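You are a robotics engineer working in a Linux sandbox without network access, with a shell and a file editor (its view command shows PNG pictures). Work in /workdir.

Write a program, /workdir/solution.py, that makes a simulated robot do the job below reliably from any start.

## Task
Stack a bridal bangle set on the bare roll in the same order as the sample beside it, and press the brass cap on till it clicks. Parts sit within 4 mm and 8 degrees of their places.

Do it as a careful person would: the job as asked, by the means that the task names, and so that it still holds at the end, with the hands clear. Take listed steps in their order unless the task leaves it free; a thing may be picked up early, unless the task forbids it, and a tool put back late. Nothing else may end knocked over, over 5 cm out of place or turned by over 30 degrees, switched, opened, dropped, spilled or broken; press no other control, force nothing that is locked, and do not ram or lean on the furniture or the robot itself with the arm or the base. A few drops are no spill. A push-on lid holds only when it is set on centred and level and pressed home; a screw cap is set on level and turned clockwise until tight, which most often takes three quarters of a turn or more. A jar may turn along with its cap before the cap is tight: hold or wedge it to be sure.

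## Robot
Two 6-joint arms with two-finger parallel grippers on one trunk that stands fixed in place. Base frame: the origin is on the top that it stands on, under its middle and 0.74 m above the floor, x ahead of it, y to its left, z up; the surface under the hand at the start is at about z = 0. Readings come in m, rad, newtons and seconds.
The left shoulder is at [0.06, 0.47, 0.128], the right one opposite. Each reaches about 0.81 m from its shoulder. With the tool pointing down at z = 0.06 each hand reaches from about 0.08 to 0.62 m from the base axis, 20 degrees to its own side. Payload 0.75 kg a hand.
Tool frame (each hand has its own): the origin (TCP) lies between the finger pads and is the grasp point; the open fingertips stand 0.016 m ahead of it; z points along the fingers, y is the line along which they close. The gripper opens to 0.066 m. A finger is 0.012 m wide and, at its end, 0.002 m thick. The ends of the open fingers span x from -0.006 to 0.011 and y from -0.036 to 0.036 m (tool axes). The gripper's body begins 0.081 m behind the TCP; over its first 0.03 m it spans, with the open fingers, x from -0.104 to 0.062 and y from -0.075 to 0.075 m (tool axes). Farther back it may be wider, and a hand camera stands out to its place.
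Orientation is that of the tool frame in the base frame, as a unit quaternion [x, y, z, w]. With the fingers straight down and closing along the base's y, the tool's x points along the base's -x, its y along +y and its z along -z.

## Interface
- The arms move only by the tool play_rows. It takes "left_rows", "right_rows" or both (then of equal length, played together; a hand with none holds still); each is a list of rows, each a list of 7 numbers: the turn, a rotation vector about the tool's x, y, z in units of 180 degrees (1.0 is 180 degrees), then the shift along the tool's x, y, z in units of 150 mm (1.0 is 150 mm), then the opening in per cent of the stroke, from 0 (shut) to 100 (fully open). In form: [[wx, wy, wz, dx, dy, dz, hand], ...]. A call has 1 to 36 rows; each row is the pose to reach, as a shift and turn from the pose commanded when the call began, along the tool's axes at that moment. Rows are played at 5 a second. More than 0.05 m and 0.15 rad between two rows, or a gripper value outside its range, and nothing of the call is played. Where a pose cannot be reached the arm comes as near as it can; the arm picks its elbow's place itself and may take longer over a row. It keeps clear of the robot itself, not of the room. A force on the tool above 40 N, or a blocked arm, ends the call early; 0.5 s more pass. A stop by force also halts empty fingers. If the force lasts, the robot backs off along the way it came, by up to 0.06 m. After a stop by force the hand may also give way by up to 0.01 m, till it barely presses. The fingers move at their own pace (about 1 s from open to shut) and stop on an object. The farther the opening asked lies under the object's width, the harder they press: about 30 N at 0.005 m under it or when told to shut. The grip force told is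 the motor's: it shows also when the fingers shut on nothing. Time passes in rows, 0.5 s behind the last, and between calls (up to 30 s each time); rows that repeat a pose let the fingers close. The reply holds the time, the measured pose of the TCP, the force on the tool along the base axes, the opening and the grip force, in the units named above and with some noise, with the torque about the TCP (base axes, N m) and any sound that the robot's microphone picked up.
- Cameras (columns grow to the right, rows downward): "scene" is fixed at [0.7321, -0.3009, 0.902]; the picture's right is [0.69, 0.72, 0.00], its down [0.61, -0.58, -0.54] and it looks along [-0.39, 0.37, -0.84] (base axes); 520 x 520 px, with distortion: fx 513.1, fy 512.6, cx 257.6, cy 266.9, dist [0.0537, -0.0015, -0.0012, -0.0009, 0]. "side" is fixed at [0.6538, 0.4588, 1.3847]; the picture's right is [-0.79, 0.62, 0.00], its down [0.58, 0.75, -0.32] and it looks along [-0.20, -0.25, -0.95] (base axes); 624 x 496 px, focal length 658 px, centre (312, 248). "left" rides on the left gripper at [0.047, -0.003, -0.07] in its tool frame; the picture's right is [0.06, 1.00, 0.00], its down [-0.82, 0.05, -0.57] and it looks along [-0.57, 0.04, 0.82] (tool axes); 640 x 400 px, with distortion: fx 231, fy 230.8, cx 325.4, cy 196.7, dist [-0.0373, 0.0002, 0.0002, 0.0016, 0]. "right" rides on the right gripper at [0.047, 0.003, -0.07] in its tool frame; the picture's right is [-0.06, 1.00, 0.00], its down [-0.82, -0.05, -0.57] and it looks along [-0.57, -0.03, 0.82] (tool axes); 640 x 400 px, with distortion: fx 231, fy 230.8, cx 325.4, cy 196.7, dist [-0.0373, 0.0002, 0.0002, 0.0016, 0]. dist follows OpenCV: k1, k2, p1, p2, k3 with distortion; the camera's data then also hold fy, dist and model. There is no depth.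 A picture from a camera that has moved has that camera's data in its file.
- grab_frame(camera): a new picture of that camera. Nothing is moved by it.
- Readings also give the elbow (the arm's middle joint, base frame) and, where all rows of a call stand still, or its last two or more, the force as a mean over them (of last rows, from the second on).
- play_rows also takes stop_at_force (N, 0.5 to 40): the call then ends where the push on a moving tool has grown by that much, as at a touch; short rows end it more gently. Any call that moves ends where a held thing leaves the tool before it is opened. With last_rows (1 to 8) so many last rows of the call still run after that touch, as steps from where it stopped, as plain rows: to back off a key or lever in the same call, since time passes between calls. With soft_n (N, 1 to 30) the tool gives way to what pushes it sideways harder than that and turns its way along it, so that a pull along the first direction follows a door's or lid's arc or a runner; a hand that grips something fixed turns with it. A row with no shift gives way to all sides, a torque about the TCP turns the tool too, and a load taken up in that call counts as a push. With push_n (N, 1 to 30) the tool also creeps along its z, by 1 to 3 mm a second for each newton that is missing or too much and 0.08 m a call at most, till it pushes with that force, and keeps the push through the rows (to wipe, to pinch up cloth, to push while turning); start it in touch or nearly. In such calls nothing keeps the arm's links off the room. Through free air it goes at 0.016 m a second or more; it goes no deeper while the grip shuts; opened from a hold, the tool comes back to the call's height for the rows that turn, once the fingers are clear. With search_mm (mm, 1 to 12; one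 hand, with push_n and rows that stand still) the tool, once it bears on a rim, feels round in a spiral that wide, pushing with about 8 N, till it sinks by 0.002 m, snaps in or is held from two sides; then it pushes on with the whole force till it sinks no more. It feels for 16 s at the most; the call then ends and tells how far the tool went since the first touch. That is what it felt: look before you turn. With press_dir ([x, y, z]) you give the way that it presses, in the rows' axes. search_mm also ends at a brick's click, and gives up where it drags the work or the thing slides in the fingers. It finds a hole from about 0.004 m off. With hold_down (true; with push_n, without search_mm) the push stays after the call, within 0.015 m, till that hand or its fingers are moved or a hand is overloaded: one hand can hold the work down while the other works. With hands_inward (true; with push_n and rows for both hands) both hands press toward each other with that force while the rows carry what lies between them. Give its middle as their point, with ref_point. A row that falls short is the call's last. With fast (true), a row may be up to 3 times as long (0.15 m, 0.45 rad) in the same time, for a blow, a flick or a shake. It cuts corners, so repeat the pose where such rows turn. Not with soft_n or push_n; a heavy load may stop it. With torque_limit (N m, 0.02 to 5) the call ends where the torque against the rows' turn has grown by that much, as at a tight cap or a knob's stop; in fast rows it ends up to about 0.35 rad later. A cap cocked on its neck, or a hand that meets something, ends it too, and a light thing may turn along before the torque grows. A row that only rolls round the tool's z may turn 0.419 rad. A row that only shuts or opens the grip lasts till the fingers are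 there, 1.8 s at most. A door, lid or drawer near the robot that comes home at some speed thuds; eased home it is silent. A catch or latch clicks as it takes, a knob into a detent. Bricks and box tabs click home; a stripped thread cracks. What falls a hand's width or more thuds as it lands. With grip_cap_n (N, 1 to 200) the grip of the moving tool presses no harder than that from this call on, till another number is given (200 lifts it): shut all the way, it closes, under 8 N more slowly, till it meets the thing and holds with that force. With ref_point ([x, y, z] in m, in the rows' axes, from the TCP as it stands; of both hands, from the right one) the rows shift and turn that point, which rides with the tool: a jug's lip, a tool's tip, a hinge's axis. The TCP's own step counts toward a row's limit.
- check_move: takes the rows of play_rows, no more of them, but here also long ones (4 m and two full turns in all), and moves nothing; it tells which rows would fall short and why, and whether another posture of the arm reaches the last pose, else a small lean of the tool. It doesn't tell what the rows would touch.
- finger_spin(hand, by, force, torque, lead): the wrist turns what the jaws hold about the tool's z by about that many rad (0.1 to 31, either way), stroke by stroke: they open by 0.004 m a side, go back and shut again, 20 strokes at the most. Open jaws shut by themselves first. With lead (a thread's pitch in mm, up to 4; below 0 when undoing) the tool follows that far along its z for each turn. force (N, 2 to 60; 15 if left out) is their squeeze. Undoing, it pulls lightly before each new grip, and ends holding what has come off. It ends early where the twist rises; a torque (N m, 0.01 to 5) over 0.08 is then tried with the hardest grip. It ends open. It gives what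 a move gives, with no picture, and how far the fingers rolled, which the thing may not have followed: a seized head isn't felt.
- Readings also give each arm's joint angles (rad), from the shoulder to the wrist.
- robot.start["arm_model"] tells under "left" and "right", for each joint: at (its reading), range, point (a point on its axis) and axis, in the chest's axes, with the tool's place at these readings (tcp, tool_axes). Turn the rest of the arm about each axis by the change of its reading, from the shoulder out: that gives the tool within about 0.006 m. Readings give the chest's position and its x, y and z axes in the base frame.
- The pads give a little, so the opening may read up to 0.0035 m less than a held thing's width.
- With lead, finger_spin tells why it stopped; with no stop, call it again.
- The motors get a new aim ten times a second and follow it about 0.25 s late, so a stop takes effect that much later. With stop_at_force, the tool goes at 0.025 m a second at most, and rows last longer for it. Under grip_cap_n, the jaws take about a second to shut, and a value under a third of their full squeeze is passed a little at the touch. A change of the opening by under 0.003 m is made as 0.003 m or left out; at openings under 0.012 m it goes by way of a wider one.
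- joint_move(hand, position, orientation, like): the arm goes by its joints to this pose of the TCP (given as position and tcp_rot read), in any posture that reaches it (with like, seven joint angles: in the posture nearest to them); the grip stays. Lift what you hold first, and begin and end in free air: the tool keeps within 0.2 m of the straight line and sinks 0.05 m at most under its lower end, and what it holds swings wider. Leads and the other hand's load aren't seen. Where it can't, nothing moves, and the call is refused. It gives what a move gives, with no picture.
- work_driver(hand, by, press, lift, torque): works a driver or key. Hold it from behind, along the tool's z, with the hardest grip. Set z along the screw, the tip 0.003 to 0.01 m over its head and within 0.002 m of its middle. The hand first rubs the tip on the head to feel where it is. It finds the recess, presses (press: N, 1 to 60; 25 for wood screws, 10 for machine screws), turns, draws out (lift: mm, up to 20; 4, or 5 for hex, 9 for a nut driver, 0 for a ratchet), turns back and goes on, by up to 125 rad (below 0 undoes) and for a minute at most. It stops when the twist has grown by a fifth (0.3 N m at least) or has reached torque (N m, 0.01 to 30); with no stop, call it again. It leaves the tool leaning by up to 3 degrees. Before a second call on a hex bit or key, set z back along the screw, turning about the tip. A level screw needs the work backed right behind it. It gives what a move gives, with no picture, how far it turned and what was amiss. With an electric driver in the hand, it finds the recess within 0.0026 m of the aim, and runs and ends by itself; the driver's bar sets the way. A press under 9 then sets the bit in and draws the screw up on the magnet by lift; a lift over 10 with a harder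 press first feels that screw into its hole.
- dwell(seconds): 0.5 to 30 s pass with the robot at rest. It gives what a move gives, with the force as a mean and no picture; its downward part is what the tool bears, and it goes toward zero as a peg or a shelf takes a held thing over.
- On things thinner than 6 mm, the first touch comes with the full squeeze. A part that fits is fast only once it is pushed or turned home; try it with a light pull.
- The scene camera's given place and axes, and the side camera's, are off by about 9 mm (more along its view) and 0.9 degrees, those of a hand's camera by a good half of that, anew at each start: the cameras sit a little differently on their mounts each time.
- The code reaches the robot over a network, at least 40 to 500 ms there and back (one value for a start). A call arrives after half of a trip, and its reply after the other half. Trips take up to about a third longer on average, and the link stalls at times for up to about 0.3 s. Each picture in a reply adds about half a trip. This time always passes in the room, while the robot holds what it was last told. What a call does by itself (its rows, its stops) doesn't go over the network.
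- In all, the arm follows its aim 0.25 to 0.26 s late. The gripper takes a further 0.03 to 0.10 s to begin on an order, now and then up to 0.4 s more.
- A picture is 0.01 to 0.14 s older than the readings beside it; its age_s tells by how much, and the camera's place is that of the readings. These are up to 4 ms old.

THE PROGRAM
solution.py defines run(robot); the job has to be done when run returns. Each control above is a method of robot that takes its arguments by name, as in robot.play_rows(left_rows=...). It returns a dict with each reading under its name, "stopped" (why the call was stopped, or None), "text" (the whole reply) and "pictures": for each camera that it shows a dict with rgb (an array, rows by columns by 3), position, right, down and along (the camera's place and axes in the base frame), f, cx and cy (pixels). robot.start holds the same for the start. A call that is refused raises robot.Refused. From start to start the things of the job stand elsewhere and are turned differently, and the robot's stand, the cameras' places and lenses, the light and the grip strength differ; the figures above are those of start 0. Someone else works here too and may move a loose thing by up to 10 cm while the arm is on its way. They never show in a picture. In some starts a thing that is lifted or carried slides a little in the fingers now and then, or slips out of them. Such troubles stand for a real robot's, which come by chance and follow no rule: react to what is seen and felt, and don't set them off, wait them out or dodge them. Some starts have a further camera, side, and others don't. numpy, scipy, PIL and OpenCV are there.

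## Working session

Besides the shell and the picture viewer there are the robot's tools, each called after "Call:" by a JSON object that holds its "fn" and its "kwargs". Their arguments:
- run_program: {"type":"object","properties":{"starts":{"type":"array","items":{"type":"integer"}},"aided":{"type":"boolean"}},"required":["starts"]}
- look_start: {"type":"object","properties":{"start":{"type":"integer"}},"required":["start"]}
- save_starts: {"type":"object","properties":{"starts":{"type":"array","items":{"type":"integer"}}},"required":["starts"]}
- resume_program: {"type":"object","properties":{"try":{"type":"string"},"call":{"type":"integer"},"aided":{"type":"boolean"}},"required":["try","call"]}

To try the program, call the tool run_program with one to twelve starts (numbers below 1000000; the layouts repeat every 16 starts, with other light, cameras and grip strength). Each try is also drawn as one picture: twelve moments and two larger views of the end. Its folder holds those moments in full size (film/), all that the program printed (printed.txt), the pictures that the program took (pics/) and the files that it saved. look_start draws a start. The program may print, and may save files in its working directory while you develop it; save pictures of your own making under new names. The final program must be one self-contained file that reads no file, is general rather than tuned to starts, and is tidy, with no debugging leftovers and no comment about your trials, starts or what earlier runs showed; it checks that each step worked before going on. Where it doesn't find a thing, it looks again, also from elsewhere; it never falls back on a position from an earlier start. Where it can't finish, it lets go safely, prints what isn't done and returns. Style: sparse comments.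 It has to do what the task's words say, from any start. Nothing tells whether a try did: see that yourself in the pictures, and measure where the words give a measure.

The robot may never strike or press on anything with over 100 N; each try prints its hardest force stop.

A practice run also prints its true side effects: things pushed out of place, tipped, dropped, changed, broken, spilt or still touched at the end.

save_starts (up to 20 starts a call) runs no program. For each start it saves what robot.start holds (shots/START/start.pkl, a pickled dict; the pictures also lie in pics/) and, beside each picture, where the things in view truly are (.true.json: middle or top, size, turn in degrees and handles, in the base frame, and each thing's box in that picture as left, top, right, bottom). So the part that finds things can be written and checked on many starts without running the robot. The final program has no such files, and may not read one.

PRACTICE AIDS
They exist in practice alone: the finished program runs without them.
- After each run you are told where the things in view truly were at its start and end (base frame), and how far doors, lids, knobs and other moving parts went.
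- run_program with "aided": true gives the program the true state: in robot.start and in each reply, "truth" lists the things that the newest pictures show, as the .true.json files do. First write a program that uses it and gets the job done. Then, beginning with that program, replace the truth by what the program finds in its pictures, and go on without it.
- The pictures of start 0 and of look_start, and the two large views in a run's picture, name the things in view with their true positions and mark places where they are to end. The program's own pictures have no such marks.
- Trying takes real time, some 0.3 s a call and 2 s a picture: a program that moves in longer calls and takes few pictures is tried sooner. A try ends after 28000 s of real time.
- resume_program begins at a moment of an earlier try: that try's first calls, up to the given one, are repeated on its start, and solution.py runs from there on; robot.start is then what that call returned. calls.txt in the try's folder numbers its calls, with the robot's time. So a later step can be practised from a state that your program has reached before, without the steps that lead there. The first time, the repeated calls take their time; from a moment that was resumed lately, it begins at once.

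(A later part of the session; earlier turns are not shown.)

```bash
cd /workdir && cat src/c_arm.py src/d_job.py
```

```text
# ---------------------------------------------------------------- arms

HAND_TO_TOOL = Rot.from_euler("y", np.pi / 2)

# Likely size of an arm's errors: joint zeros, flex under load, the arm's base, the hand on the wrist.
ERROR_SPREAD = np.r_[0.012, 0.012, 0.012, 0.03, 0.03, 0.05, 0, 0.001, 0.002, 0, 0.008, 0,
                     0.005, 0.005, 0.004, 0.008, 0.008, 0, [0.0008] * 3, [0.007] * 3]

# How far each joint trails its aim (rad): by its load, by friction, by friction under load, and per N m of push.
SAG = np.array([0, 3.2, 2.0, 0, 4.0, 0]) * 1e-3
FRICTION = np.array([3.0, 6.5, 7.3, 3.0, 4.0, 3.0]) * 1e-3
LOADED_FRICTION = np.array([0, 1.7, 0, 0, 0, 0]) * 1e-3
COMPLIANCE = np.array([3.0, 3.1, 2.5, 8.0, 8.0, 8.0]) * 1e-3

# Balls (x, y, z, radius) that enclose the open hand, in tool axes.
HAND_BALLS = np.array(
    [(x, s * y, z, r) for s in (-1, 1) for x, y, z, r in
     [(0.005, 0.034, 0.011, 0.006), (0.003, 0.037, -0.004, 0.012), (0.004, 0.049, -0.038, 0.024),
      (0.004, 0.052, -0.068, 0.024), (0.012, 0.058, -0.096, 0.018), (-0.014, 0.058, -0.096, 0.018),
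      (0.015, 0.02, -0.098, 0.018), (-0.018, 0.02, -0.098, 0.018)]]
    + [(-0.082, 0, -0.108, 0.031), (-0.045, 0, -0.11, 0.025), (0.049, 0, -0.082, 0.018),
       (0, 0, -0.135, 0.04), (0, 0, -0.17, 0.036), (0, 0, -0.2, 0.04)])


class Arm:
    """One arm, moved in true poses: its learnt errors and its joints' lag are made up for."""

    def __init__(self, robot, side):
        self.robot, self.side = robot, side
        model = robot.start["arm_model"][side]
        shoulder, elbow, wrist = np.array(model["point"])[[1, 3, 5]]
        self.shoulder = shoulder + robot.start["chest position"]
        self.links = norm(elbow - shoulder), norm(wrist - elbow), norm(model["tcp"] - wrist)
        self.outside = np.sign(self.shoulder[1])
        self.errors = np.zeros(len(ERROR_SPREAD))
        self.lag_trim = np.zeros((2, 6))
        self.grip = 100.0
        self.hold = self.cloth = None
        self.heard = ""
        self.note(robot.start)
        self.aim = self.reading
        self.told_mount = inv(self.reading) @ camera_pose(self.picture())
        self.mount = self.told_mount

    def note(self, reply):
        self.reply = reply
        self.reading = frame(Rot.from_quat(reply[self.side + "_tcp_rot"]).as_matrix(), reply[self.side + "_position"])
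        self.opening = reply[self.side + "_opening"]
        self.push = reply[self.side + "_wrist_force"][2]
        self.heard += str(reply.get("heard") or "")

    @property
    def pose(self):
        return self.true_pose(self.angles(self.reading))

    def wrist(self, pose):
        return pose[..., :3, 3] - pose[..., :3, 2] * self.links[2]

    def angles(self, pose):
        upper, fore, _ = self.links
        line = self.wrist(pose) - self.shoulder
        span = norm(line, axis=-1)
        first, second = (np.arccos(np.clip((a * a + span * span - b * b) / (2 * a * span), -1, 1))
                         for a, b in ((upper, fore), (fore, upper)))
        waist, rise = bearing(line), np.arcsin(line[..., 2] / span)
        forearm = Rot.from_euler("ZY", np.stack([waist, second - rise], -1))
        wrist = (forearm.inv() * Rot.from_matrix(pose[..., :3, :3]) * HAND_TO_TOOL.inv()).as_euler("XYX")
        return np.concatenate([np.stack([waist, -rise - first, first + second], -1), wrist], -1)

    def elbow(self, q):
        return self.shoulder + Rot.from_euler("ZY", q[..., :2]).apply([self.links[0], 0, 0])

    def forward(self, q):
        forearm = Rot.from_euler("ZY", np.stack([q[..., 0], q[..., 1] + q[..., 2]], -1))
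        tool = forearm * Rot.from_euler("XYX", q[..., 3:]) * HAND_TO_TOOL
        return frame(tool.as_matrix(),
                     self.elbow(q) + forearm.apply([self.links[1], 0, 0]) + tool.apply([0, 0, self.links[2]]))

    @staticmethod
    def load(q):
        """Roughly the torque (N m) that each joint needs against gravity."""
        slope = q[..., 1] + q[..., 2]
        load = np.zeros(q.shape)
        load[..., 4] = -0.13 - 0.66 * (np.cos(slope) * np.cos(q[..., 4])
                                       - np.sin(slope) * np.sin(q[..., 4]) * np.cos(q[..., 3]))
        load[..., 2] = load[..., 4] - 3.53 * np.cos(slope)
        load[..., 1] = load[..., 2] - 6.2 * np.cos(q[..., 1])
        return load

    def true_pose(self, q, errors=None):
        e = (self.errors if errors is None else errors) * ERROR_SPREAD
        base = twist(e[12:18])
        base[:3, 3] += self.shoulder - base[:3, :3] @ self.shoulder
        return base @ self.forward(q + e[:6] + e[6:12] * self.load(q)) @ twist(e[18:])

    def angles_for(self, pose):
        """The joint readings at which the tool truly has this pose."""
        reading = pose
        for _ in range(4):
            q = self.angles(reading)
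            reading = self.forward(q) @ inv(self.true_pose(q)) @ pose
        return self.angles(reading)

    def lag(self, q, way):
        load = self.load(q)
        trim = self.lag_trim[0] * (1 - way) / 2 + self.lag_trim[1] * (1 + way) / 2
        return SAG * load + way * (FRICTION + LOADED_FRICTION * abs(load)) + trim

    @staticmethod
    def freedom(q):
        """How far (rad) the joints are from the nearest end of their comfortable range."""
        low, high = np.array([-2.0, -2.6, 0.36, -1.5, 0.3, -2.5]), np.array([2.0, -0.1, 2.5, 1.5, 2.1, 2.5])
        return np.minimum(q - low, high - q).min(-1)

    def clearance(self, poses, obstacles):
        """For each pose, the gap between the hand or forearm and upright cylinders (x, y, radius, top)."""
        own = HAND_BALLS
        if self.hold:
            own = np.vstack([own, np.c_[circle(self.hold.centre, self.hold.axis, 0.024, n=12), [0.008] * 12]])
        hand = own[:, :3] @ poses[:, :3, :3].transpose(0, 2, 1) + poses[:, None, :3, 3]
        wrist, elbow = self.wrist(poses)[:, None], self.elbow(self.angles(poses))[:, None]
        balls = np.concatenate([hand, wrist + (elbow - wrist) * np.linspace(0.15, 1, 7)[:, None]], 1)[:, :, None]
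        radii = np.r_[own[:, 3], [0.04] * 7][:, None]
        side, above = apart(balls[..., :2], obstacles[:, :2]) - obstacles[:, 2], balls[..., 2] - obstacles[:, 3]
        gaps = np.hypot(np.maximum(side, 0), np.maximum(above, 0)) + np.minimum(np.maximum(side, above), 0)
        return (gaps - radii).min((1, 2))

    def line(self, start, end, step=0.025):
        """Poses from start to end, with the wrist on a straight line, slowing toward the end."""
        turn = turn_between(start, end)
        length = max(norm(end[:3, 3] - start[:3, 3]), 0.27 * norm(turn), 1e-6)
        left, pace = [0.0], 0.003
        while left[-1] < length:
            left.append(left[-1] + min(pace, step))
            pace *= 2
        share = 1 - np.array(left[::-1])[:, None] / left[-1]
        rotations = start[:3, :3] @ Rot.from_rotvec(share * turn).as_matrix()
        wrists = self.wrist(start) + share * (self.wrist(end) - self.wrist(start))
        return frame(rotations, wrists + rotations[:, :, 2] * self.links[2])

    def anchor(self):
        """Give the motors a known aim at which the arm stays where it is."""
        q = self.angles(self.reading)
        aim = self.forward(q + self.lag(q, np.zeros(6)))
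        try:
            self.note(self.robot.joint_move(hand=self.side, position=aim[:3, 3].tolist(),
                                            orientation=Rot.from_matrix(aim[:3, :3]).as_quat().tolist(),
                                            like=list(self.reply[self.side + "_joint angles"])))
            self.aim = aim
        except self.robot.Refused:
            self.aim = self.reading

    def play(self, aims, **options):
        rows, last = [], self.aim
        for aim in aims:
            turn, shift = turn_between(last, aim), (aim[:3, 3] - last[:3, 3]) @ last[:3, :3]
            parts = int(max(norm(shift) / 0.045, norm(turn) / 0.135)) + 1
            rows += [last @ twist(np.r_[shift, turn] * (i + 1) / parts) for i in range(parts)]
            last = aim
        while rows:
            count = min(len(rows), 36)
            count = next((i for i in range(count) if norm(turn_between(self.aim, rows[i])) > 2.0), count)
            batch, rows = rows[:count], rows[count:]
            table = [np.r_[turn_between(self.aim, row) / np.pi, (inv(self.aim) @ row)[:3, 3] / 0.15, self.grip].tolist()
                     for row in batch]
            self.note(self.robot.play_rows(**{self.side + "_rows": table}, **options))
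            self.aim = batch[-1]
            stopped = self.reply["stopped"]
            if stopped:
                self.anchor()
                raise Trouble(f"the {self.side} arm stopped: {stopped}")

    def move(self, *poses, step=0.025):
        legs = [self.line(a, b, step)[1:] for a, b in zip((self.pose, *poses), poses)]
        path = np.vstack([self.angles(self.reading), self.angles_for(np.concatenate(legs))])
        change = np.diff(path, axis=0)
        way = np.sign(np.vstack([change[:1], change])) * np.clip(np.ptp(path, axis=0) / 0.001, 0, 1)
        aims = self.forward(path + self.lag(path, way))
        self.play([*aims, aims[-1]])
        error = path[-1] - self.angles(self.reading)
        for j in np.flatnonzero((abs(way[-1]) == 1) & (abs(error) < 0.012)):
            trim = self.lag_trim[int(way[-1, j] > 0)]
            trim[j] = np.clip(trim[j] + 0.35 * error[j], -0.02, 0.02)
        if norm((self.pose - poses[-1])[:3, 3]) > 0.008:
            self.anchor()

    def approach(self, goal, run_up, tolerance):
        """Come in to a pose; after a miss, draw back and come in again, since the joints stick."""
        allowance = np.zeros(3)
        for _ in range(4):
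            self.move(shifted(goal, run_up + allowance), shifted(goal, allowance))
            miss = (goal - self.pose)[:3, 3]
            if abs(miss).max() < tolerance:
                return
            allowance += np.clip(miss / 2, -0.001, 0.001)
            tolerance *= 1.3
        raise Trouble(f"the {self.side} hand did not get to its place")

    def press(self, pose, force):
        """Aim past a pose by as much as the joints give under a push straight down."""
        q = self.angles_for(pose)
        way = np.clip((q - self.angles_for(shifted(pose, 0.005 * UP))) / 0.001, -1, 1)
        levers = (self.forward(q + 1e-5 * np.eye(6)) - self.forward(q))[:, 2, 3] / 1e-5
        aim = self.forward(q + self.lag(q, way) - COMPLIANCE * levers * force)
        self.play([*self.line(self.aim, aim, 0.002), aim])

    def set_grip(self, percent):
        self.grip = float(percent)
        self.play([self.aim] * 3)

    def let_go(self):
        self.hold = None
        self.set_grip(100)

    def picture(self):
        return self.robot.grab_frame(camera=self.side)["pictures"][self.side]

    def look(self):
        picture = self.picture()
        angles = self.angles(camera_pose(picture) @ inv(self.told_mount))
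        tool = self.true_pose(angles)
        view = View(picture, tool @ self.mount)
        view.arm, view.angles, view.tool = self, angles, tool
        view.hide_fingers(tool, self.opening)
        cloth = view.balance(self.cloth)
        if self.cloth is None:
            self.cloth = cloth
        return view




class Hold:
    """How a part sits between an arm's fingers: its centre and axis in tool axes."""

    def __init__(self, arm, kind, lean):
        self.arm, self.kind, self.lean = arm, kind, lean
        self.axis = UP @ pointing(0, lean)
        corner, x = FINGER_EDGES[1, 0], 0.005 + 0.003 * lean
        self.width = 2 * (KNOB_RADIUS if kind == "cap" else RIM)
        depth = KNOB / 2 - 0.0012 if kind == "cap" else HEIGHT[kind] / 2 - 0.0008
        self.centre = np.array([x, 0, corner[2] - (depth - (corner[0] - x) * np.sin(lean)) / np.cos(lean)])
        if kind == "cap":
            self.centre -= self.axis * (HEIGHT[kind] + KNOB) / 2

    @property
    def firm(self):
        return -0.004 < self.arm.opening - self.width < 0.002

    def place(self, tool):
        return apply(tool, self.centre), tool[:3, :3] @ self.axis

    def tool(self, yaw, centre, axis=UP):
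        """The tool's pose that puts the part at a place."""
        rotation = pointing(yaw, self.lean)
        rotation = swing(rotation @ self.axis, axis) @ rotation
        return frame(rotation, centre - rotation @ self.centre)


# ---------------------------------------------------------------- the bench

SAFE_HEIGHT = 0.22
MAST = (0.0, 0.0, 0.05, 1.0)
BOARD = (0.0, 0.0, 2.0, BOARD_TOP)

# Viewpoints over an arm's half of the bench: x, y toward its own side, turn outward from the arm's line, lean.
VIEWPOINTS = [(0.30, 0.22, 0.2, 0.0), (0.24, 0.12, 1.0, -0.1), (0.30, 0.04, 0.1, 0.1), (0.42, 0.08, 0.8, 0.0),
              (0.38, 0.20, -0.8, 0.0), (0.46, 0.26, 0.4, -0.2), (0.47, 0.40, -1.3, 0.1), (0.42, 0.44, 0.1, -0.25),
              (0.28, 0.34, 0.5, 0.35)]
FURTHER_VIEWPOINTS = [(0.24, 0.26, 0.0, -0.3), (0.18, 0.16, 0.0, -0.3), (0.26, 0.02, 0.5, -0.2),
                      (0.38, 0.00, 0.0, -0.2), (0.52, 0.10, 0.3, -0.2), (0.38, 0.18, 0.6, -0.3),
                      (0.54, 0.30, 0.0, -0.3), (0.38, 0.38, 0.0, -0.3), (0.52, 0.52, 0.0, -0.3),
                      (0.46, 0.68, 0.0, -0.3), (0.32, 0.58, 0.0, -0.3)]


class Part:
    """A loose bangle or the cap, where it lies."""

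    def __init__(self, centre):
        self.centre, self.axis = centre, UP
        self.votes = Counter()

    @property
    def kind(self):
        return self.votes.most_common(1)[0][0]


class Bench:
    """The two arms and what they know of the things around them."""

    def __init__(self, robot):
        self.arms = [Arm(robot, side) for side in ("left", "right")]
        self.parts, self.sightings = [], []
        self.roll = self.sample = self.middle = None

    def obstacles(self, skip=()):
        found = [MAST] + [(*arm.shoulder[:2], 0.1, 0.1) for arm in self.arms]
        if self.sample is not None:
            found += [(*self.sample[:2], 0.034, 0.165), (*self.sample[:2], 0.072, 0.045)]
        if self.roll is not None and "roll" not in skip:
            found += [(*self.roll[:2], 0.033, ROLL_TOP + PEG), (*self.roll[:2], FOOT_RADIUS, FOOT_TOP)]
        found += [(*part.centre[:2], RIM, part.centre[2] + (0.018 if part.kind == "cap" else 0.008))
                  for part in self.parts if part not in skip]
        return np.array(found)

    @staticmethod
    def raised(arm, pose, height):
        """The pose lifted to a height, leaning outward and drawn in as far as the reach demands."""
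        pose = shifted(pose, UP * max(height - pose[2, 3], 0))
        out = heading(bearing(pose[:3, 3] - arm.shoulder))
        tip = Rot.from_rotvec(np.cross(out, UP) * 0.03).as_matrix()
        for _ in range(30):
            q = arm.angles_for(pose)
            if q[2] > 0.42 and q[4] < 2.05:
                break
            pose = frame(tip @ pose[:3, :3], pose[:3, 3] - out * 0.003)
        return pose

    def travel(self, arm, goal, skip=()):
        """Go to a pose by the first route that is clear; a part is carried low while it can be."""
        start, obstacles = arm.pose, np.vstack([self.obstacles(skip), BOARD])
        ends = np.array([start, goal])
        end_gaps = arm.clearance(ends, obstacles)
        routes = [[goal]]
        if arm.hold and apart(start[:3, 3], goal[:3, 3]) > 0.11 and goal[2, 3] > start[2, 3]:
            beside = shifted(goal, 0.1 * heading(bearing(start[:3, 3] - goal[:3, 3])) + 0.02 * UP)
            routes.insert(0, [shifted(beside, (0.075 - beside[2, 3]) * UP), beside, goal])
        for height in (0.1, 0.19, SAFE_HEIGHT):
            up, over = self.raised(arm, start, height), self.raised(arm, goal, height)
            routes += [[over, goal], [up, goal], [up, over, goal]]

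        def margin(route):
            poses = np.concatenate([arm.line(a, b, 0.012) for a, b in zip([start] + route, route)])
            needed = (end_gaps + 0.15 * norm(poses[:, None, :3, 3] - ends[:, :3, 3], axis=2)).min(1)
            gaps = arm.clearance(poses, obstacles) - np.minimum(needed - 0.003, 0.025)
            return min(gaps.min(), 0) + 0.1 * min(arm.freedom(arm.angles_for(poses)).min() + 0.15, 0)

        arm.move(*max(routes, key=margin))

    def park(self, arm):
        rest = frame(pointing(0, 0), arm.shoulder + [0.28, 0, 0.13])
        if norm(arm.pose[:3, 3] - rest[:3, 3]) > 0.04:
            self.travel(arm, rest)

    def fly(self, arm, goal, skip=()):
        for other in self.arms:
            if other is not arm:
                self.park(other)
        self.travel(arm, goal, skip)

    def viewpoint(self, arm, x, y, turn, lean):
        place = np.array([x, y * arm.outside, SAFE_HEIGHT + 0.015])
        yaw = bearing(place - arm.shoulder)
        place[:2] = (arm.shoulder + np.clip(apart(place, arm.shoulder), 0.25, 0.62) * heading(yaw))[:2]
        return self.raised(arm, frame(pointing(yaw + turn * arm.outside, lean), place), 0)

    def locate_fingers(self, arm):
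        for viewpoint in VIEWPOINTS[::-1]:
            self.fly(arm, self.viewpoint(arm, *viewpoint))
            shots = []
            for percent in (80, 100):
                arm.set_grip(percent)
                shots.append((arm.picture(), arm.opening))
            mount = locate_camera(shots, arm.told_mount)
            if mount is not None:
                arm.mount = mount
                return
        raise Trouble(f"the {arm.side} camera does not show its fingers")

    def register(self, view):
        """Enter a view's parts as sightings to calibrate with."""
        tolerance = 0.04 if sum(s[0] is view.arm for s in self.sightings) < 15 else 0.02
        for kind, result in find_parts(view, (1.0, 0.92, 1.08)):
            ray = result.centre - view.eye
            place = view.eye + ray * (BOARD_TOP + HEIGHT[kind] / 2 - view.eye[2]) / ray[2]
            part = min(self.parts, key=lambda p: apart(p.centre, place), default=None)
            if part is None or norm(np.cross(part.centre - view.eye, unit(ray))) > tolerance:
                part = Part(place)
                self.parts.append(part)
            part.votes[kind] += 1
            self.sightings.append((view.arm, view.angles, part, apply(inv(view.pose), result.centre)))
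        self.calibrate()

    def calibrate(self):
        """Solve for the arms' errors and the parts' places together."""
        if not self.sightings:
            return
        parts = list(dict.fromkeys(s[2] for s in self.sightings))
        centres = np.array([p.centre for p in parts])
        heights = np.array([BOARD_TOP + HEIGHT[p.kind] / 2 for p in parts])
        size, groups = len(ERROR_SPREAD), []
        for i, arm in enumerate(self.arms):
            rows = [(q, parts.index(part), local) for who, q, part, local in self.sightings if who is arm]
            if rows:
                groups.append((arm, slice(i * size, (i + 1) * size), *map(np.array, zip(*rows))))

        def soft(r):
            return r / (1 + (r / 2) ** 2) ** 0.3

        def misfit(x):
            places = centres + x[2 * size:].reshape(-1, 3) * 0.005
            out = [x[:2 * size], soft((places[:, 2] - heights) / 0.0007)]
            for arm, own, q, index, local in groups:
                cameras = arm.true_pose(q, x[own]) @ arm.mount
                expected = np.einsum("ni,nij->nj", places[index] - cameras[:, :3, 3], cameras[:, :3, :3])
                distance = norm(local, axis=1)
                out.append(soft((unit(expected) - unit(local)) / (0.0012 + 0.0003 / distance[:, None])).ravel())
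                out.append(soft((norm(expected, axis=1) - distance) / (0.0005 + 0.06 * distance ** 2)))
            return np.concatenate(out)

        x = np.concatenate([arm.errors for arm in self.arms] + [np.zeros(centres.size)])
        x = least_squares(misfit, x, method="lm", max_nfev=8 * len(x), ftol=1e-4).x
        for arm, own, *_ in groups:
            arm.errors = x[own]
        for part, centre in zip(parts, centres + x[2 * size:].reshape(-1, 3) * 0.005):
            part.centre = centre

    def refresh(self, view):
        """Bring the list of loose parts up to date with a view."""
        seen, new = [], []
        for kind, result in find_parts(view):
            part = min(self.parts, key=lambda p: apart(p.centre, result.centre), default=None)
            if part is None or part in seen or apart(part.centre, result.centre) > 0.015:
                part = Part(result.centre)
                new.append(part)
                print("new", kind, result, versus(result.centre))  # DEV
            part.votes[kind] += 1
            seen.append(part)
        self.parts = [p for p in self.parts if p in seen or all(apart(p.centre, n.centre) > 0.03 for n in new)] + new
        self.drop_phantoms()

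    def drop_phantoms(self):
        self.parts = [p for p in self.parts if min(apart(p.centre, top) for top in (self.roll, self.sample)) > 0.05]

    def survey(self, arms, viewpoints, enter):
        """Look from several viewpoints, enter the parts seen, and find the two stands."""
        views = []
        for arm, viewpoint in product(arms, viewpoints):
            pose = self.viewpoint(arm, *viewpoint)
            if arm.clearance(pose[None], self.obstacles())[0] > 0.02:
                self.fly(arm, pose)
                views.append(arm.look())
                if arm.hold:
                    views[-1].hide_part(arm.hold.kind, *arm.hold.place(views[-1].tool))
                enter(views[-1])
        for view in views:
            view.pose = view.arm.true_pose(view.angles) @ view.arm.mount
        if views:
            self.locate_stands(views)

    def look_around(self, arm, spot):
        x, y = spot[0], spot[1] * arm.outside
        self.survey([arm], [(x + 0.03, y + 0.06, -0.4, -0.2), (x + 0.03, y - 0.06, 0.6, -0.2), (x - 0.05, y, 0.1, -0.2)],
                    self.refresh)

    def locate_stands(self, views):
        """Tell the bare roll from the sample by the colours of their sides."""
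        found = {}
        for top in find_stands(views, np.mean([view.eye for view in views], 0), 0.45)[:4]:
            walls = [wall_colours(v, top, UP) for v in views if 0.08 < apart(v.eye, top) < 0.35]
            walls = np.vstack(walls + [np.zeros((1, 3))])
            walls = walls[~np.isnan(walls[:, 0])]
            bare = colour_cost(walls, BEIGE) < 9
            banded = ~bare & (norm(walls[:, 1:], axis=1) > 0.5)
            print("stand", top, bare.mean(), banded.mean())  # DEV
            if bare.mean() > 0.6:
                found.setdefault("roll", top)
            elif banded.mean() > 0.25:
                nearer = self.middle is not None and apart(top, self.roll) < apart(top, self.sample)
                found.setdefault("roll" if nearer else "sample", top)
        self.roll, self.sample = found.get("roll", self.roll), found.get("sample", self.sample)

    def explore(self):
        for arm in self.arms:
            arm.anchor()
        for arm in self.arms[::-1]:
            self.locate_fingers(arm)
        for viewpoints in (VIEWPOINTS, FURTHER_VIEWPOINTS):
            self.survey(self.arms, viewpoints, self.register)
            if self.roll is not None and self.sample is not None and self.parts:
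                self.middle = np.median([part.centre for part in self.parts], 0)
                self.drop_phantoms()
                for p in self.parts: print(dict(p.votes), p.centre, versus(p.centre))  # DEV
                return
        raise Trouble("the roll, the sample and the bangles were not all found")

    def side_views(self, top, arms):
        """Pictures of a stand's side from one clear place after another, the easiest first."""
        options = []
        for (rank, arm), yaw in product(enumerate(arms), np.arange(24) * np.pi / 12):
            pose = frame(pointing(yaw, 0.5), np.r_[top[:2], 0.135] - 0.095 * heading(yaw))
            q = arm.angles_for(pose)
            if arm.freedom(q) > 0 and arm.clearance(pose[None], self.obstacles())[0] > 0.02:
                options.append((rank + abs(q[3]) + abs(q[5]) - min(arm.freedom(q), 0.4) * 3, yaw, arm, pose))
        used = []
        for _, yaw, arm, pose in sorted(options, key=lambda option: option[0]):
            if len(used) < 5 and all(np.cos(yaw - other) < 0.9 for other in used):
                used.append(yaw)
                self.fly(arm, pose)
                yield arm.look()
```

```bash
cd /workdir && cat src/e_work.py src/f_run.py src/z_dev.py
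```

```text
# ---------------------------------------------------------------- the job

IMPOSSIBLE = 100
ATTEMPTS = 7


class Job(Bench):
    def __init__(self, robot):
        super().__init__(robot)
        self.order, self.stacked, self.clicked = [], [], False
        self.tried = []

    def stack_top(self):
        return FOOT_TOP + sum(HEIGHT[kind] for kind in self.stacked)

    def depth(self, hold):
        """Where a part is let go, from the roll's top: on its seat, or as low as the palm allows."""
        if hold.kind == "cap":
            return HEIGHT["cap"] / 2
        lean = np.arccos(-hold.axis[2])
        room = (hold.centre[2] + 0.067) / np.cos(lean) - max(PEG + 0.005 * np.tan(lean), 0.022 * np.tan(lean))
        return max(self.stack_top() + HEIGHT[hold.kind] / 2 + 0.0015 - ROLL_TOP, -room)

    # ---- planning

    def best_yaw(self, hold, centre, axis, heights, skip, shunned=()):
        """The cost of the handiest way to turn the tool about a part at a place, and that turn."""
        arm = hold.arm
        yaws = bearing(centre - arm.shoulder) + np.arange(-8, 9) * 0.2
        poses = np.array([shifted(pose, UP * z) for pose in (hold.tool(yaw, centre, axis) for yaw in yaws)
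                          for z in heights])
        q = arm.angles_for(poses)
        freedom, gap = arm.freedom(q), arm.clearance(poses, self.obstacles(skip))
        cost = (0.3 * abs(q[:, 3]) + 0.1 * abs(q[:, 5]) + 2 * np.maximum(0.3 - freedom, 0)
                + 40 * np.maximum(0.02 - gap, 0) + IMPOSSIBLE * ((freedom < 0) | (gap < 0.002)))
        cost = cost.reshape(len(yaws), -1).max(1) + sum(0.3 * (np.cos(yaws - yaw) > 0.95) for yaw in shunned)
        return min(zip(cost, yaws))

    def yaw_at_roll(self, hold):
        return self.best_yaw(hold, self.roll, UP, (self.depth(hold), 0.03), ["roll"])

    def plan(self, part):
        """The cost, hold and turn with which an arm best takes a part and brings it onto the roll."""
        options = [(np.inf, None, None)]
        for arm, lean in product(self.arms, np.arange(0.08, 0.9, 0.08)):
            if apart(part.centre, arm.shoulder) < 0.76:
                hold = Hold(arm, part.kind, lean)
                taking, yaw = self.best_yaw(hold, part.centre, part.axis, (0, 0.05), [part], self.tried)
                # Seen from straight above, a part hardly shows how it is tilted.
                viewing = max(lean - 0.24, 4 * (0.24 - lean))
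                options.append((taking * (1 + (taking > IMPOSSIBLE)) + self.yaw_at_roll(hold)[0] + viewing, hold, yaw))
        return min(options, key=lambda option: option[0])

    # ---- looking

    def read_sample(self):
        readings = []
        for _ in range(2):
            for view in self.side_views(self.sample, self.arms):
                result = fit_stand(view, stand_outline(ROLL_TOP, capped=True), self.sample)
                order, misfit = read_stack(wall_colours(view, result.centre, UP), capped=True)
                print("sample", view.arm.side, result.centre, round(result.quality, 2), "".join(k[:2] for k in order), round(misfit, 2))  # DEV
                if result.quality > 0.45 and misfit < 5:
                    self.sample = result.centre
                    if order in readings:
                        return order
                    readings.append(order)
            self.survey(self.arms, VIEWPOINTS, self.refresh)
        raise Trouble("the sample's order could not be read")

    def read_roll(self):
        """See what is on the roll; anything but the expected has to be read twice."""
        readings = [self.stacked]
        for _ in range(2):
            for view in self.side_views(self.roll, sorted(self.arms, key=lambda arm: arm is not self.arm)):
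                if not self.sight_roll(view):
                    break
                order, misfit = read_stack(wall_colours(view, self.roll, UP), self.clicked)
                print("stack", "".join(k[:2] for k in order), round(misfit, 2), "" if order == self.stacked else "UNEXPECTED")  # DEV
                if misfit < 5.5 and order == self.order[:len(order)]:
                    if order in readings:
                        return order
                    readings.append(order)
            self.look_around(self.arm, self.roll)
        raise Trouble("what is on the roll does not match the sample")

    def sight_roll(self, view):
        result = fit_stand(view, stand_outline(self.stack_top(), self.clicked), self.roll)
        print("roll", (result.centre - self.roll) * 1e3, result.centre, round(result.quality, 2), round(result.seen, 2))  # DEV
        if result.quality > 0.55:
            self.roll = result.centre
        return result.quality > 0.55

    def sight_part(self, view, part):
        kind = part.kind
        result = fit_part(view, kind, part.centre, part.axis)
        print("sight", kind, (result.centre - part.centre) * 1e3, result.centre, result.axis, round(result.quality, 2), round(result.seen, 2))  # DEV
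        if result.quality < 0.6:
            self.parts.remove(part)
            raise Trouble(f"the {NAMES[kind]} is not where it was")
        part.centre, part.axis = result.centre, result.axis if result.axis[2] < np.cos(0.07) else UP
        seen = kind if kind == "cap" else bangle_kind(view, result.centre, result.axis) or kind
        if seen != kind: print("UNEXPECTED kind", seen)  # DEV
        part.votes[seen] += 3
        if part.kind != kind:
            raise Trouble(f"the bangle is {seen}, not {kind}")

    def sight_hold(self):
        """Measure how the held part sits, and return the view with that part masked."""
        hold, view = self.arm.hold, self.arm.look()
        result = fit_part(view, hold.kind, *hold.place(view.tool))
        print("held", hold.kind, hold.arm.opening, (apply(inv(view.tool), result.centre) - hold.centre) * 1e3, np.degrees(np.cross(hold.axis, result.axis @ view.tool[:3, :3])), round(result.quality, 2), round(result.seen, 2))  # DEV
        if not hold.firm or result.quality < 0.6:
            raise Trouble(f"the {NAMES[hold.kind]} does not sit in the fingers")
        hold.centre, hold.axis = apply(inv(view.tool), result.centre), result.axis @ view.tool[:3, :3]
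        view.hide_part(hold.kind, result.centre, result.axis)
        return view

    def find(self, kind):
        for viewpoints in ([], VIEWPOINTS, FURTHER_VIEWPOINTS):
            self.survey(self.arms, viewpoints, self.refresh)
            known = [part for part in self.parts if part.kind == kind]
            if known:
                return min(known, key=lambda part: self.plan(part)[0] + 10 * (part.votes[kind] < 2))
        raise Trouble(f"no loose {NAMES[kind]} is to be seen")

    # ---- handling

    def pick(self, part):
        for height in (0.05, 0.022):
            cost, hold, yaw = self.plan(part)
            if cost > 2 * IMPOSSIBLE:
                self.parts.remove(part)
                raise Trouble(f"the {NAMES[part.kind]} cannot be reached")
            print("plan", part.kind, part.centre, round(cost, 2), hold.arm.side, round(hold.lean, 2), round(yaw, 2))  # DEV
            arm = self.arm = hold.arm
            self.fly(arm, hold.tool(yaw, part.centre + height * part.axis, part.axis), [part])
            view = arm.look()
            if height < 0.05:
                self.tried.append(yaw)
            self.sight_part(view, part)
            if height == 0.05:
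                self.refresh(view)
        if part.kind == "cap":
            arm.set_grip(50)
        goal = hold.tool(yaw, part.centre, part.axis)
        arm.approach(goal, 0.012 * part.axis, 0.0013)
        arm.set_grip(0)
        print("gripped", arm.opening, arm.reply[arm.side + "_finger_force"], (arm.pose - goal)[:3, 3] * 1e3, arm.push)  # DEV
        self.parts = [other for other in self.parts if other is not part]
        if not hold.firm:
            raise Trouble(f"the fingers missed the {NAMES[part.kind]}")
        arm.hold = hold
        arm.move(shifted(goal, 0.04 * UP))
        self.sight_hold()

    def centre_over_roll(self, heights):
        """Bring the held part over the roll, measuring both in the same pictures; return the tool's turn."""
        arm, hold = self.arm, self.arm.hold
        height = heights[0]
        for _ in range(7):
            cost, yaw = self.yaw_at_roll(hold)
            if cost > IMPOSSIBLE:
                raise Trouble(f"the {arm.side} arm cannot reach the roll with this hold")
            self.fly(arm, hold.tool(yaw, self.roll + height * UP))
            view = self.sight_hold()
            if not self.sight_roll(view):
                self.look_around(arm, self.roll)
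                height = heights[0]
                continue
            centre, axis = hold.place(view.tool)
            if height == heights[1] and norm(centre - self.roll - height * UP) < 0.003 and axis[2] > np.cos(0.05):
                return yaw
            height = heights[1]
        raise Trouble(f"the {NAMES[hold.kind]} could not be centred over the roll")

    def thread(self):
        arm, hold = self.arm, self.arm.hold
        yaw = self.centre_over_roll((0.03, 0.012))
        depth = self.depth(hold)
        arm.move(hold.tool(yaw, self.roll + 0.005 * UP), hold.tool(yaw, self.roll - 0.006 * UP), step=0.005)
        centre, axis = hold.place(self.sight_hold().tool)
        print("entered", (centre - self.roll) * 1e3, axis, arm.push)  # DEV
        if norm(centre - self.roll + 0.006 * UP) > 0.005 or axis[2] < np.cos(0.17):
            arm.move(shifted(arm.pose, 0.035 * UP))
            raise Trouble(f"the {NAMES[hold.kind]} caught on the roll's head")
        arm.move(hold.tool(yaw, self.roll + depth * UP), step=0.008)
        print("down", (hold.place(arm.pose)[0] - self.roll - depth * UP) * 1e3, round(depth, 4), arm.reply[arm.side + "_wrist_force"])  # DEV
        arm.let_go()
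        self.stacked.append(hold.kind)
        arm.move(hold.tool(yaw, self.roll + 0.03 * UP))

    def press_cap(self):
        arm, hold = self.arm, self.arm.hold
        seat = hold.tool(self.centre_over_roll((0.055, 0.022)), self.roll + self.depth(hold) * UP)
        arm.approach(shifted(seat, (PEG + 0.001) * UP), 0.005 * UP, 0.001)
        arm.heard = ""
        for force in (0, 8, 14, 20, 25, 29, 33, 37):
            arm.press(seat, force)
            off = (arm.pose - seat)[:3, 3]
            print("press", force, off * 1e3, arm.reply[arm.side + "_wrist_force"], arm.heard)  # DEV
            self.clicked = "snap" in arm.heard or "click" in arm.heard
            if self.clicked or arm.push > 33 or norm(off[:2]) > 0.006 or (force > 10 and off[2] > 0.005):
                break
        arm.press(seat, 0)
        if not self.clicked:
            arm.move(shifted(seat, 0.02 * UP))
            raise Trouble("the cap did not click")
        arm.let_go()
        arm.move(shifted(seat, 0.045 * UP))

    def put_down(self):
        """Lay the held part on a free spot of the board, if possible within reach of both arms."""
        arm, hold = self.arm, self.arm.hold
        spots = self.middle + np.array(list(product(np.arange(-0.1, 0.081, 0.02), np.arange(-0.3, 0.301, 0.02), [0])))
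        spots[:, 2] = BOARD_TOP + HEIGHT[hold.kind] / 2 + 0.002
        things = self.obstacles()
        room = (apart(spots[:, None, :2], things[:, :2]) - things[:, 2]).min(1) - RIM
        stretch = np.max([apart(spots, each.shoulder) for each in self.arms], 0)
        for spot in spots[np.argsort(np.maximum(stretch, 0.6) - 10 * np.minimum(room, 0.025))]:
            cost, yaw = self.best_yaw(hold, spot, UP, (0, 0.05), [])
            if cost < IMPOSSIBLE:
                self.fly(arm, hold.tool(yaw, spot + 0.05 * UP))
                arm.move(hold.tool(yaw, spot), step=0.008)
                arm.let_go()
                return
        raise Trouble(f"there is no place to lay the {NAMES[hold.kind]} down")

    def free_hand(self):
        """Let go safely and rise; return the spot where the hand was."""
        arm = self.arm
        if arm.hold and arm.opening > 0.005:
            self.put_down()
        elif arm.grip < 100:
            arm.let_go()
        spot = arm.pose[:3, 3]
        arm.move(self.raised(arm, arm.pose, spot[2] + 0.03), self.raised(arm, arm.pose, SAFE_HEIGHT))
        return spot

    def add_next(self):
        """Put the next bangle, or at last the cap, on the roll, and check the outcome."""
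        kind = (self.order + ["cap"])[len(self.stacked)]
        part = self.find(kind)
        try:
            self.pick(part)
            self.press_cap() if kind == "cap" else self.thread()
        except Trouble as trouble:
            print(f"Trying again: {trouble}.")
            self.look_around(self.arm, self.free_hand())
        self.stacked = self.read_roll()

    def work(self):
        self.explore()
        self.order = self.read_sample()
        attempts = Counter()
        while not self.clicked:
            level = len(self.stacked)
            attempts[level] += 1
            if attempts[level] > ATTEMPTS:
                raise Trouble("too many attempts failed")
            if attempts[level] == 1:
                self.tried = []
            self.add_next()
        if self.stacked != self.order:
            raise Trouble("the finished roll does not match the sample")

    def undone(self):
        missing = [NAMES[kind] for kind in self.order[len(self.stacked):]] if self.order else ["all bangles"]
        return ", ".join(missing + ([] if self.clicked else [NAMES["cap"]]))


def run(robot):
    job = Job(robot)
    closing = [partial(job.park, arm) for arm in job.arms]
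    try:
        job.work()
        print("Done: the bangles match the sample, and the cap clicked home.")
    except (Trouble, robot.Refused) as trouble:
        print(f"Not done: {trouble}. Still to go on the roll: {job.undone()}.")
        closing.insert(0, job.free_hand)
    for step in closing:
        try:
            step()
        except (Trouble, robot.Refused) as trouble:
            print(f"Could not clear the hands: {trouble}.")


import pickle as _pk, sys as _sys, time as _time, builtins as _b, traceback as _tb
np.set_printoptions(precision=4, suppress=True, linewidth=200)
_LOG = dict(views=[], calls=[], fits=[]); _TRUTH = []; _N = [0]; _LINES = []
def print(*a):
    _LINES.append(f"[c{len(_LOG['calls'])} p{_N[0] - 1}] " + ' '.join(map(str, a)))
def versus(c):
    if not _TRUTH: return ''
    t = min(_TRUTH, key=lambda t: norm(np.array(t['centre'])[:2] - c[:2]))
    return f"<{t['name']} err {np.round((c - t['centre']) * 1e3, 1)} tilt {t['tilt']}>"
class _Spy:
    def __init__(s, r): s.r = r; s.start = r.start; s.Refused = r.Refused; _TRUTH[:] = r.start.get('truth') or []
    def __getattr__(s, n):
        def f(**k):
            try: r = getattr(s.r, n)(**k)
            except s.r.Refused as e:
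                print('REFUSED', n, e); raise
            if r.get('truth'): _TRUTH[:] = r['truth']
            if n == 'grab_frame':
                _N[0] += 1
            _LOG['calls'].append((n, k, {a: ({c: {x: y for x, y in p.items() if x != 'rgb'} for c, p in b.items()} if a == 'pictures' else b) for a, b in r.items()}))
            extra = [l for l in r.get('text', '').split('\n') if l and not l.startswith(('left_', 'right_', 'chest', 'clock', 'left joints', 'right joints'))]
            if n != 'grab_frame' and (extra or r.get('stopped')): print('NOTE', n, r.get('stopped'), extra)
            return r
        return f
_look = Arm.look
def _look2(s):
    v = _look(s); v.n = _N[0] - 1
    _LOG['views'].append(dict(n=v.n, side=s.side, pose=v.pose, mount=s.mount, opening=s.opening, cloth=s.cloth, tag=_sys._getframe(1).f_code.co_name, pic=_LOG['calls'][-1][2]['pictures'][s.side], truth=list(_TRUTH), call=len(_LOG['calls'])))
    return v
Arm.look = _look2
_fit = fit
def fit(view, outline, centre, axis=UP, **k):
    r = _fit(view, outline, centre, axis, **k); tag = _sys._getframe(1).f_code.co_name
    if tag != 'best_fit' and (tag != 'find_parts' or k.get('reach') == 3.0):
        _LOG['fits'].append(dict(n=view.n, tag=tag, what=(outline.func.__name__, outline.args), c0=centre, a0=axis, k=k, r=tuple(r), pose=view.pose, px=np.vstack([view.project(c[0]) for c in outline(view, r.centre, r.axis)]).astype(np.float32)))
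    return r
_best_fit = best_fit
def best_fit(view, outline, guesses, **k):
    r = _best_fit(view, outline, guesses, **k)
    _LOG['fits'].append(dict(n=view.n, tag=_sys._getframe(2).f_code.co_name, what=(outline.func.__name__, outline.args), c0=guesses[0][0], a0=guesses[0][1], k=k, r=tuple(r), pose=view.pose, px=np.vstack([view.project(c[0]) for c in outline(view, r.centre, r.axis)]).astype(np.float32)))
    return r
_move = Arm.move
def _move2(s, *p, **k):
    p0 = s.pose
    try: _move(s, *p, **k)
    finally: _LOG.setdefault('moves', []).append((_sys._getframe(1).f_code.co_name, s.side, len(_LOG['calls']), p0, p[-1], s.pose, s.angles_for(p[-1]) - s.angles_for(p0), s.angles_for(p[-1]) - s.angles(s.reading), s.lag_trim.copy()))
Arm.move = _move2
_run = run
def run(robot):
    t = _time.time(), _time.process_time()
    try: _run(_Spy(robot))
    except Exception: _b.print(_tb.format_exc()[-900:]); print(_tb.format_exc())
    finally:
        print('real %.0f cpu %.0f' % (_time.time() - t[0], _time.process_time() - t[1]))
        _pk.dump(_LOG, open('dev.pkl', 'wb')); open('dev.txt', 'w').write('\n'.join(_LINES) + '\n')
        _b.print('\n'.join(l[:160] for l in _LINES if any(w in l for w in ('Trying', 'one:', 'Could', 'UNEXP', 'REFUSED', 'real '))))
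```

```bash
cd /workdir && cat dv.py st.py col.py mv.py data.py; ls runs | tail -30; df -h . | tail -1
```

```text
import pickle,glob,cv2,numpy as np,sys,importlib
from sheet import sheet
import sol
np.set_printoptions(precision=4,suppress=True,linewidth=190)
class Run:
    def __init__(s,name):
        s.dir=sorted(glob.glob(f'runs/{name}'))[-1]
        s.log=pickle.load(open(s.dir+'/dev.pkl','rb'))
        fs=sorted(glob.glob(s.dir+'/pics/*.png'),key=lambda f:int(f.split('/')[-1].split('_')[0]))
        s.files=[f for f in fs if '/000_' not in f]
        s.views={v['n']:v for v in s.log['views']}
    def rgb(s,n): return cv2.imread(s.files[n])[...,::-1].copy()
    def view(s,n):
        v=s.views[n]; pic=dict(v['pic'],rgb=s.rgb(n))
        w=sol.View(pic,v['pose']); w.n=n; w.tool=v['pose']@np.linalg.inv(v['mount']); w.hide_fingers(w.tool,v['opening']); w.cloth=w.balance(v['cloth']); w.rgb=pic['rgb']; w.meta=v
        return w
    def draw(s,n,scale=1,crop=None,fits=True):
        im=cv2.resize(s.rgb(n),None,fx=scale,fy=scale,interpolation=cv2.INTER_CUBIC)
        cols=[(0,255,0),(0,255,255),(255,255,0),(255,0,255),(0,0,255),(255,128,0)]
        if fits:
          for i,f in enumerate(f for f in s.log['fits'] if f['n']==n):
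            for p in f['px']: cv2.circle(im,tuple(np.round(((p+.5)*scale-.5)).astype(int).tolist()),0 if scale<2 else 1,cols[i%6],-1)
        if crop: x0,y0,x1,y1=[int(c*scale) for c in crop]; im=im[y0:y1,x0:x1].copy()
        cv2.putText(im,f"{s.dir[5:]} p{n} {s.views[n]['tag'] if n in s.views else ''}",(3,im.shape[0]-6),0,.45,(255,255,0),1)
        return im
def save(f,ims,w): cv2.imwrite(f,sheet(ims,w)[...,::-1])
if __name__=='__main__':
    # dv.py run cols scale crop|- n...
    r=Run(sys.argv[1]); crop=None if sys.argv[4]=='-' else list(map(int,sys.argv[4].split(',')))
    ns=[]
    for a in sys.argv[5:]:
        ns+=list(range(int(a.split('-')[0]),int(a.split('-')[-1])+1))
    save('v/o.png',[r.draw(n,float(sys.argv[3]),crop) for n in ns],int(sys.argv[2]))
import sys,re,glob,numpy as np
for f in sorted(glob.glob(f'runs/{sys.argv[1]}*/dev.txt')):
    print('==',f)
    for l in open(f):
        l=re.sub(r' +',' ',l.strip()); w=l.split()
        if len(w)<3: continue
        nums=[float(x) for x in re.findall(r'-?\d+\.?\d*',l.split('] ',1)[-1])]
        t=w[2]; show=False
        if t in('roll','sight','held'):
            d=nums[1:4] if t=='held' else nums[:3]
            show=nums[-2]<(.68 if t=='roll' else .75) or np.linalg.norm(d)>(2.5 if t=='held' else 5) or (t=='held' and np.linalg.norm(nums[4:7])>4)
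        elif t in('stack','sample'): show=nums[-1]>3.8 or 'UNEX' in l
        elif t=='down': show=nums[-1]>11 or np.abs(nums[:3]).max()>2.5
        elif t=='gripped': show=nums[-1]>11 or np.abs(nums[2:5]).max()>2
        elif t=='entered': show=nums[-1]>11 or np.abs(nums[:2]).max()>2.5
        elif t=='plan': show=nums[3]>1.5
        elif t=='press': show='snap' in l or nums[0]>30
        elif t[0]=='{': show=l.count(':')>1
        elif t in('stand','Done:','real'): show=False
        else: show='heard: snap' not in l
        if show: print(l[:200])
from dv import *
from sol import *
import data,os,re
def collect(d):
    f=d+'/col.pkl'
    if os.path.exists(f): return pickle.load(open(f,'rb'))
    r=Run(d[5:]); s=int(d.split('start')[1]); out=[]
    T=[(next(k for k in('cap','gold','white','black','green','pink','blue','red') if k in t['name']),np.array(t['centre'])) for t in data.truth(s) if t['name'].endswith(('bangle','cap'))]
    last=None
    for ft in r.log['fits']:
        if ft['what'][0]!='part_outline' or ft['r'][2]<.7 or ft['r'][3]<.65 or ft['tag']=='sight_hold': continue
        if last is None or last.n!=ft['n']: last=r.view(ft['n'])
        v=last; v.pose=ft['pose']; c,a=ft['r'][:2]
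        ray=c-v.eye; pl=v.eye+ray*(.013-v.eye[2])/ray[2]
        k,p=min(T,key=lambda t:apart(t[1],pl))
        if apart(p,pl)>.035: k=ft['what'][1][0] if ft['what'][1][0] in('pink','blue') else 'none'
        m=v.project(c); R=np.ptp(ft['px'],axis=0).max()*.75
        g=np.stack(np.meshgrid(*[np.linspace(-R,R,80)]*2),-1)+m
        out.append(dict(run=d[5:],n=ft['n'],kind=k,said=ft['what'][1][0],tag=ft['tag'],dist=norm(ray),cos=-ray[2]/norm(ray),q=ft['r'][2],dz=c[2]-.013,pl=pl,
           ring=v.colours_at(np.vstack([circle(c,a,(BORE+RIM)/2,z) for z in(-.001,.002)])),around=v.colours_at(np.vstack([circle(c,a,x,-.004) for x in(.01,.045)])),thumb=v.sample(v.rgb,g)))
    pickle.dump(out,open(f,'wb')); return out
def everything(): return [x for d in sorted(glob.glob('runs/0*')) if os.path.exists(d+'/dev.pkl') for x in collect(d)]
if __name__=='__main__':
    D=everything()
    np.set_printoptions(formatter={'float':lambda x:'%5.2f'%x})
    print(Counter((x['kind'],x['said']) for x in D))
    for k in COLOURS:
        X=[x for x in D if x['kind']==k]; m=np.array([np.nanmedian(x['ring'],0) for x in X]); ar=np.array([np.nanmedian(x['around'][:,0]) for x in X])
        print('%6s'%k,len(X),'L',np.percentile(m[:,0],[0,5,50,95,100]),'rg',np.percentile(m[:,1],[0,5,50,95,100]),'yb',np.percentile(m[:,2],[0,5,50,95,100]))
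        if k in('white','black'):
            for pc in(10,25,50,75): L=np.array([np.nanpercentile(x['ring'][:,0],pc) for x in X]); print('   ',pc,np.percentile(L,[0,5,50,95,100]),np.percentile(L-ar,[0,5,50,95,100]))
    ims=[]
    for x in D:
        if x['kind']!=x['said']:
            im=cv2.resize(x['thumb'],(110,110)); cv2.putText(im,x['kind'][:3]+'>'+x['said'],(1,10),0,.4,(0,255,255),1); cv2.putText(im,x['run'].replace('start','')+' %d'%x['n'],(1,106),0,.35,(0,255,255),1); ims.append(im)
    save('v/o.png',ims[-98:],14)
from dv import *
from sol import *
r=Run(sys.argv[1]); a,b=(map(int,sys.argv[2].split('-')) if len(sys.argv)>2 else (0,10**6))
np.set_printoptions(precision=1,suppress=True,formatter={'float':lambda x:'%5.1f'%x})
for tag,side,c,p0,g,p,dq,eq,trim in r.log['moves']:
    if a<=c<=b: print('%-8s'%tag[:8],side[0],'c%d'%c,'d',np.round((g-p0)[:3,3]*1e3).astype(int),'err',(p-g)[:3,3]*1e3,''.join('+' if x>.001 else '-' if x<-.001 else '0' for x in dq),eq*1e3)
import pickle,glob,cv2,numpy as np,json,re
from sheet import sheet
np.set_printoptions(precision=4,suppress=True,linewidth=170)
def load(run):
    d=pickle.load(open(glob.glob(f'runs/{run}/**/log.pkl',recursive=True)[0],'rb'))
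    fs=[f for f in sorted(glob.glob(f'runs/{run}/pics/*.png'),key=lambda f:int(f.split('/')[-1].split('_')[0])) if '/000_' not in f]
    L=d['log']; fs=fs[len(fs)-len(L):]
    for e,f in zip(L,fs):
        e['file']=f; e['pic']['rgb']=cv2.imread(f)[...,::-1].copy()
    return L,d['model']
def truth(s):
    th={}
    for f in glob.glob(f'shots/{s%16}/pics/*.true.json'):
        for t in json.load(open(f))['things']: th[(t['name'],tuple(t['centre']))]=t
    return list(th.values())
def save(f,ims,w):
    cv2.imwrite(f,sheet(ims,w)[...,::-1])
002_start0
003_start0
003_start2
003_start5
004_start1
004_start3
004_start4
006_start0
006_start1
006_start2
006_start3
007_start0
007_start2
008_start0
008_start13
008_start7
009_start0
009_start16
010_start0
010_start5
010_start6
010_start7
/dev/vda        252G  2.1G   80G   3% /
```

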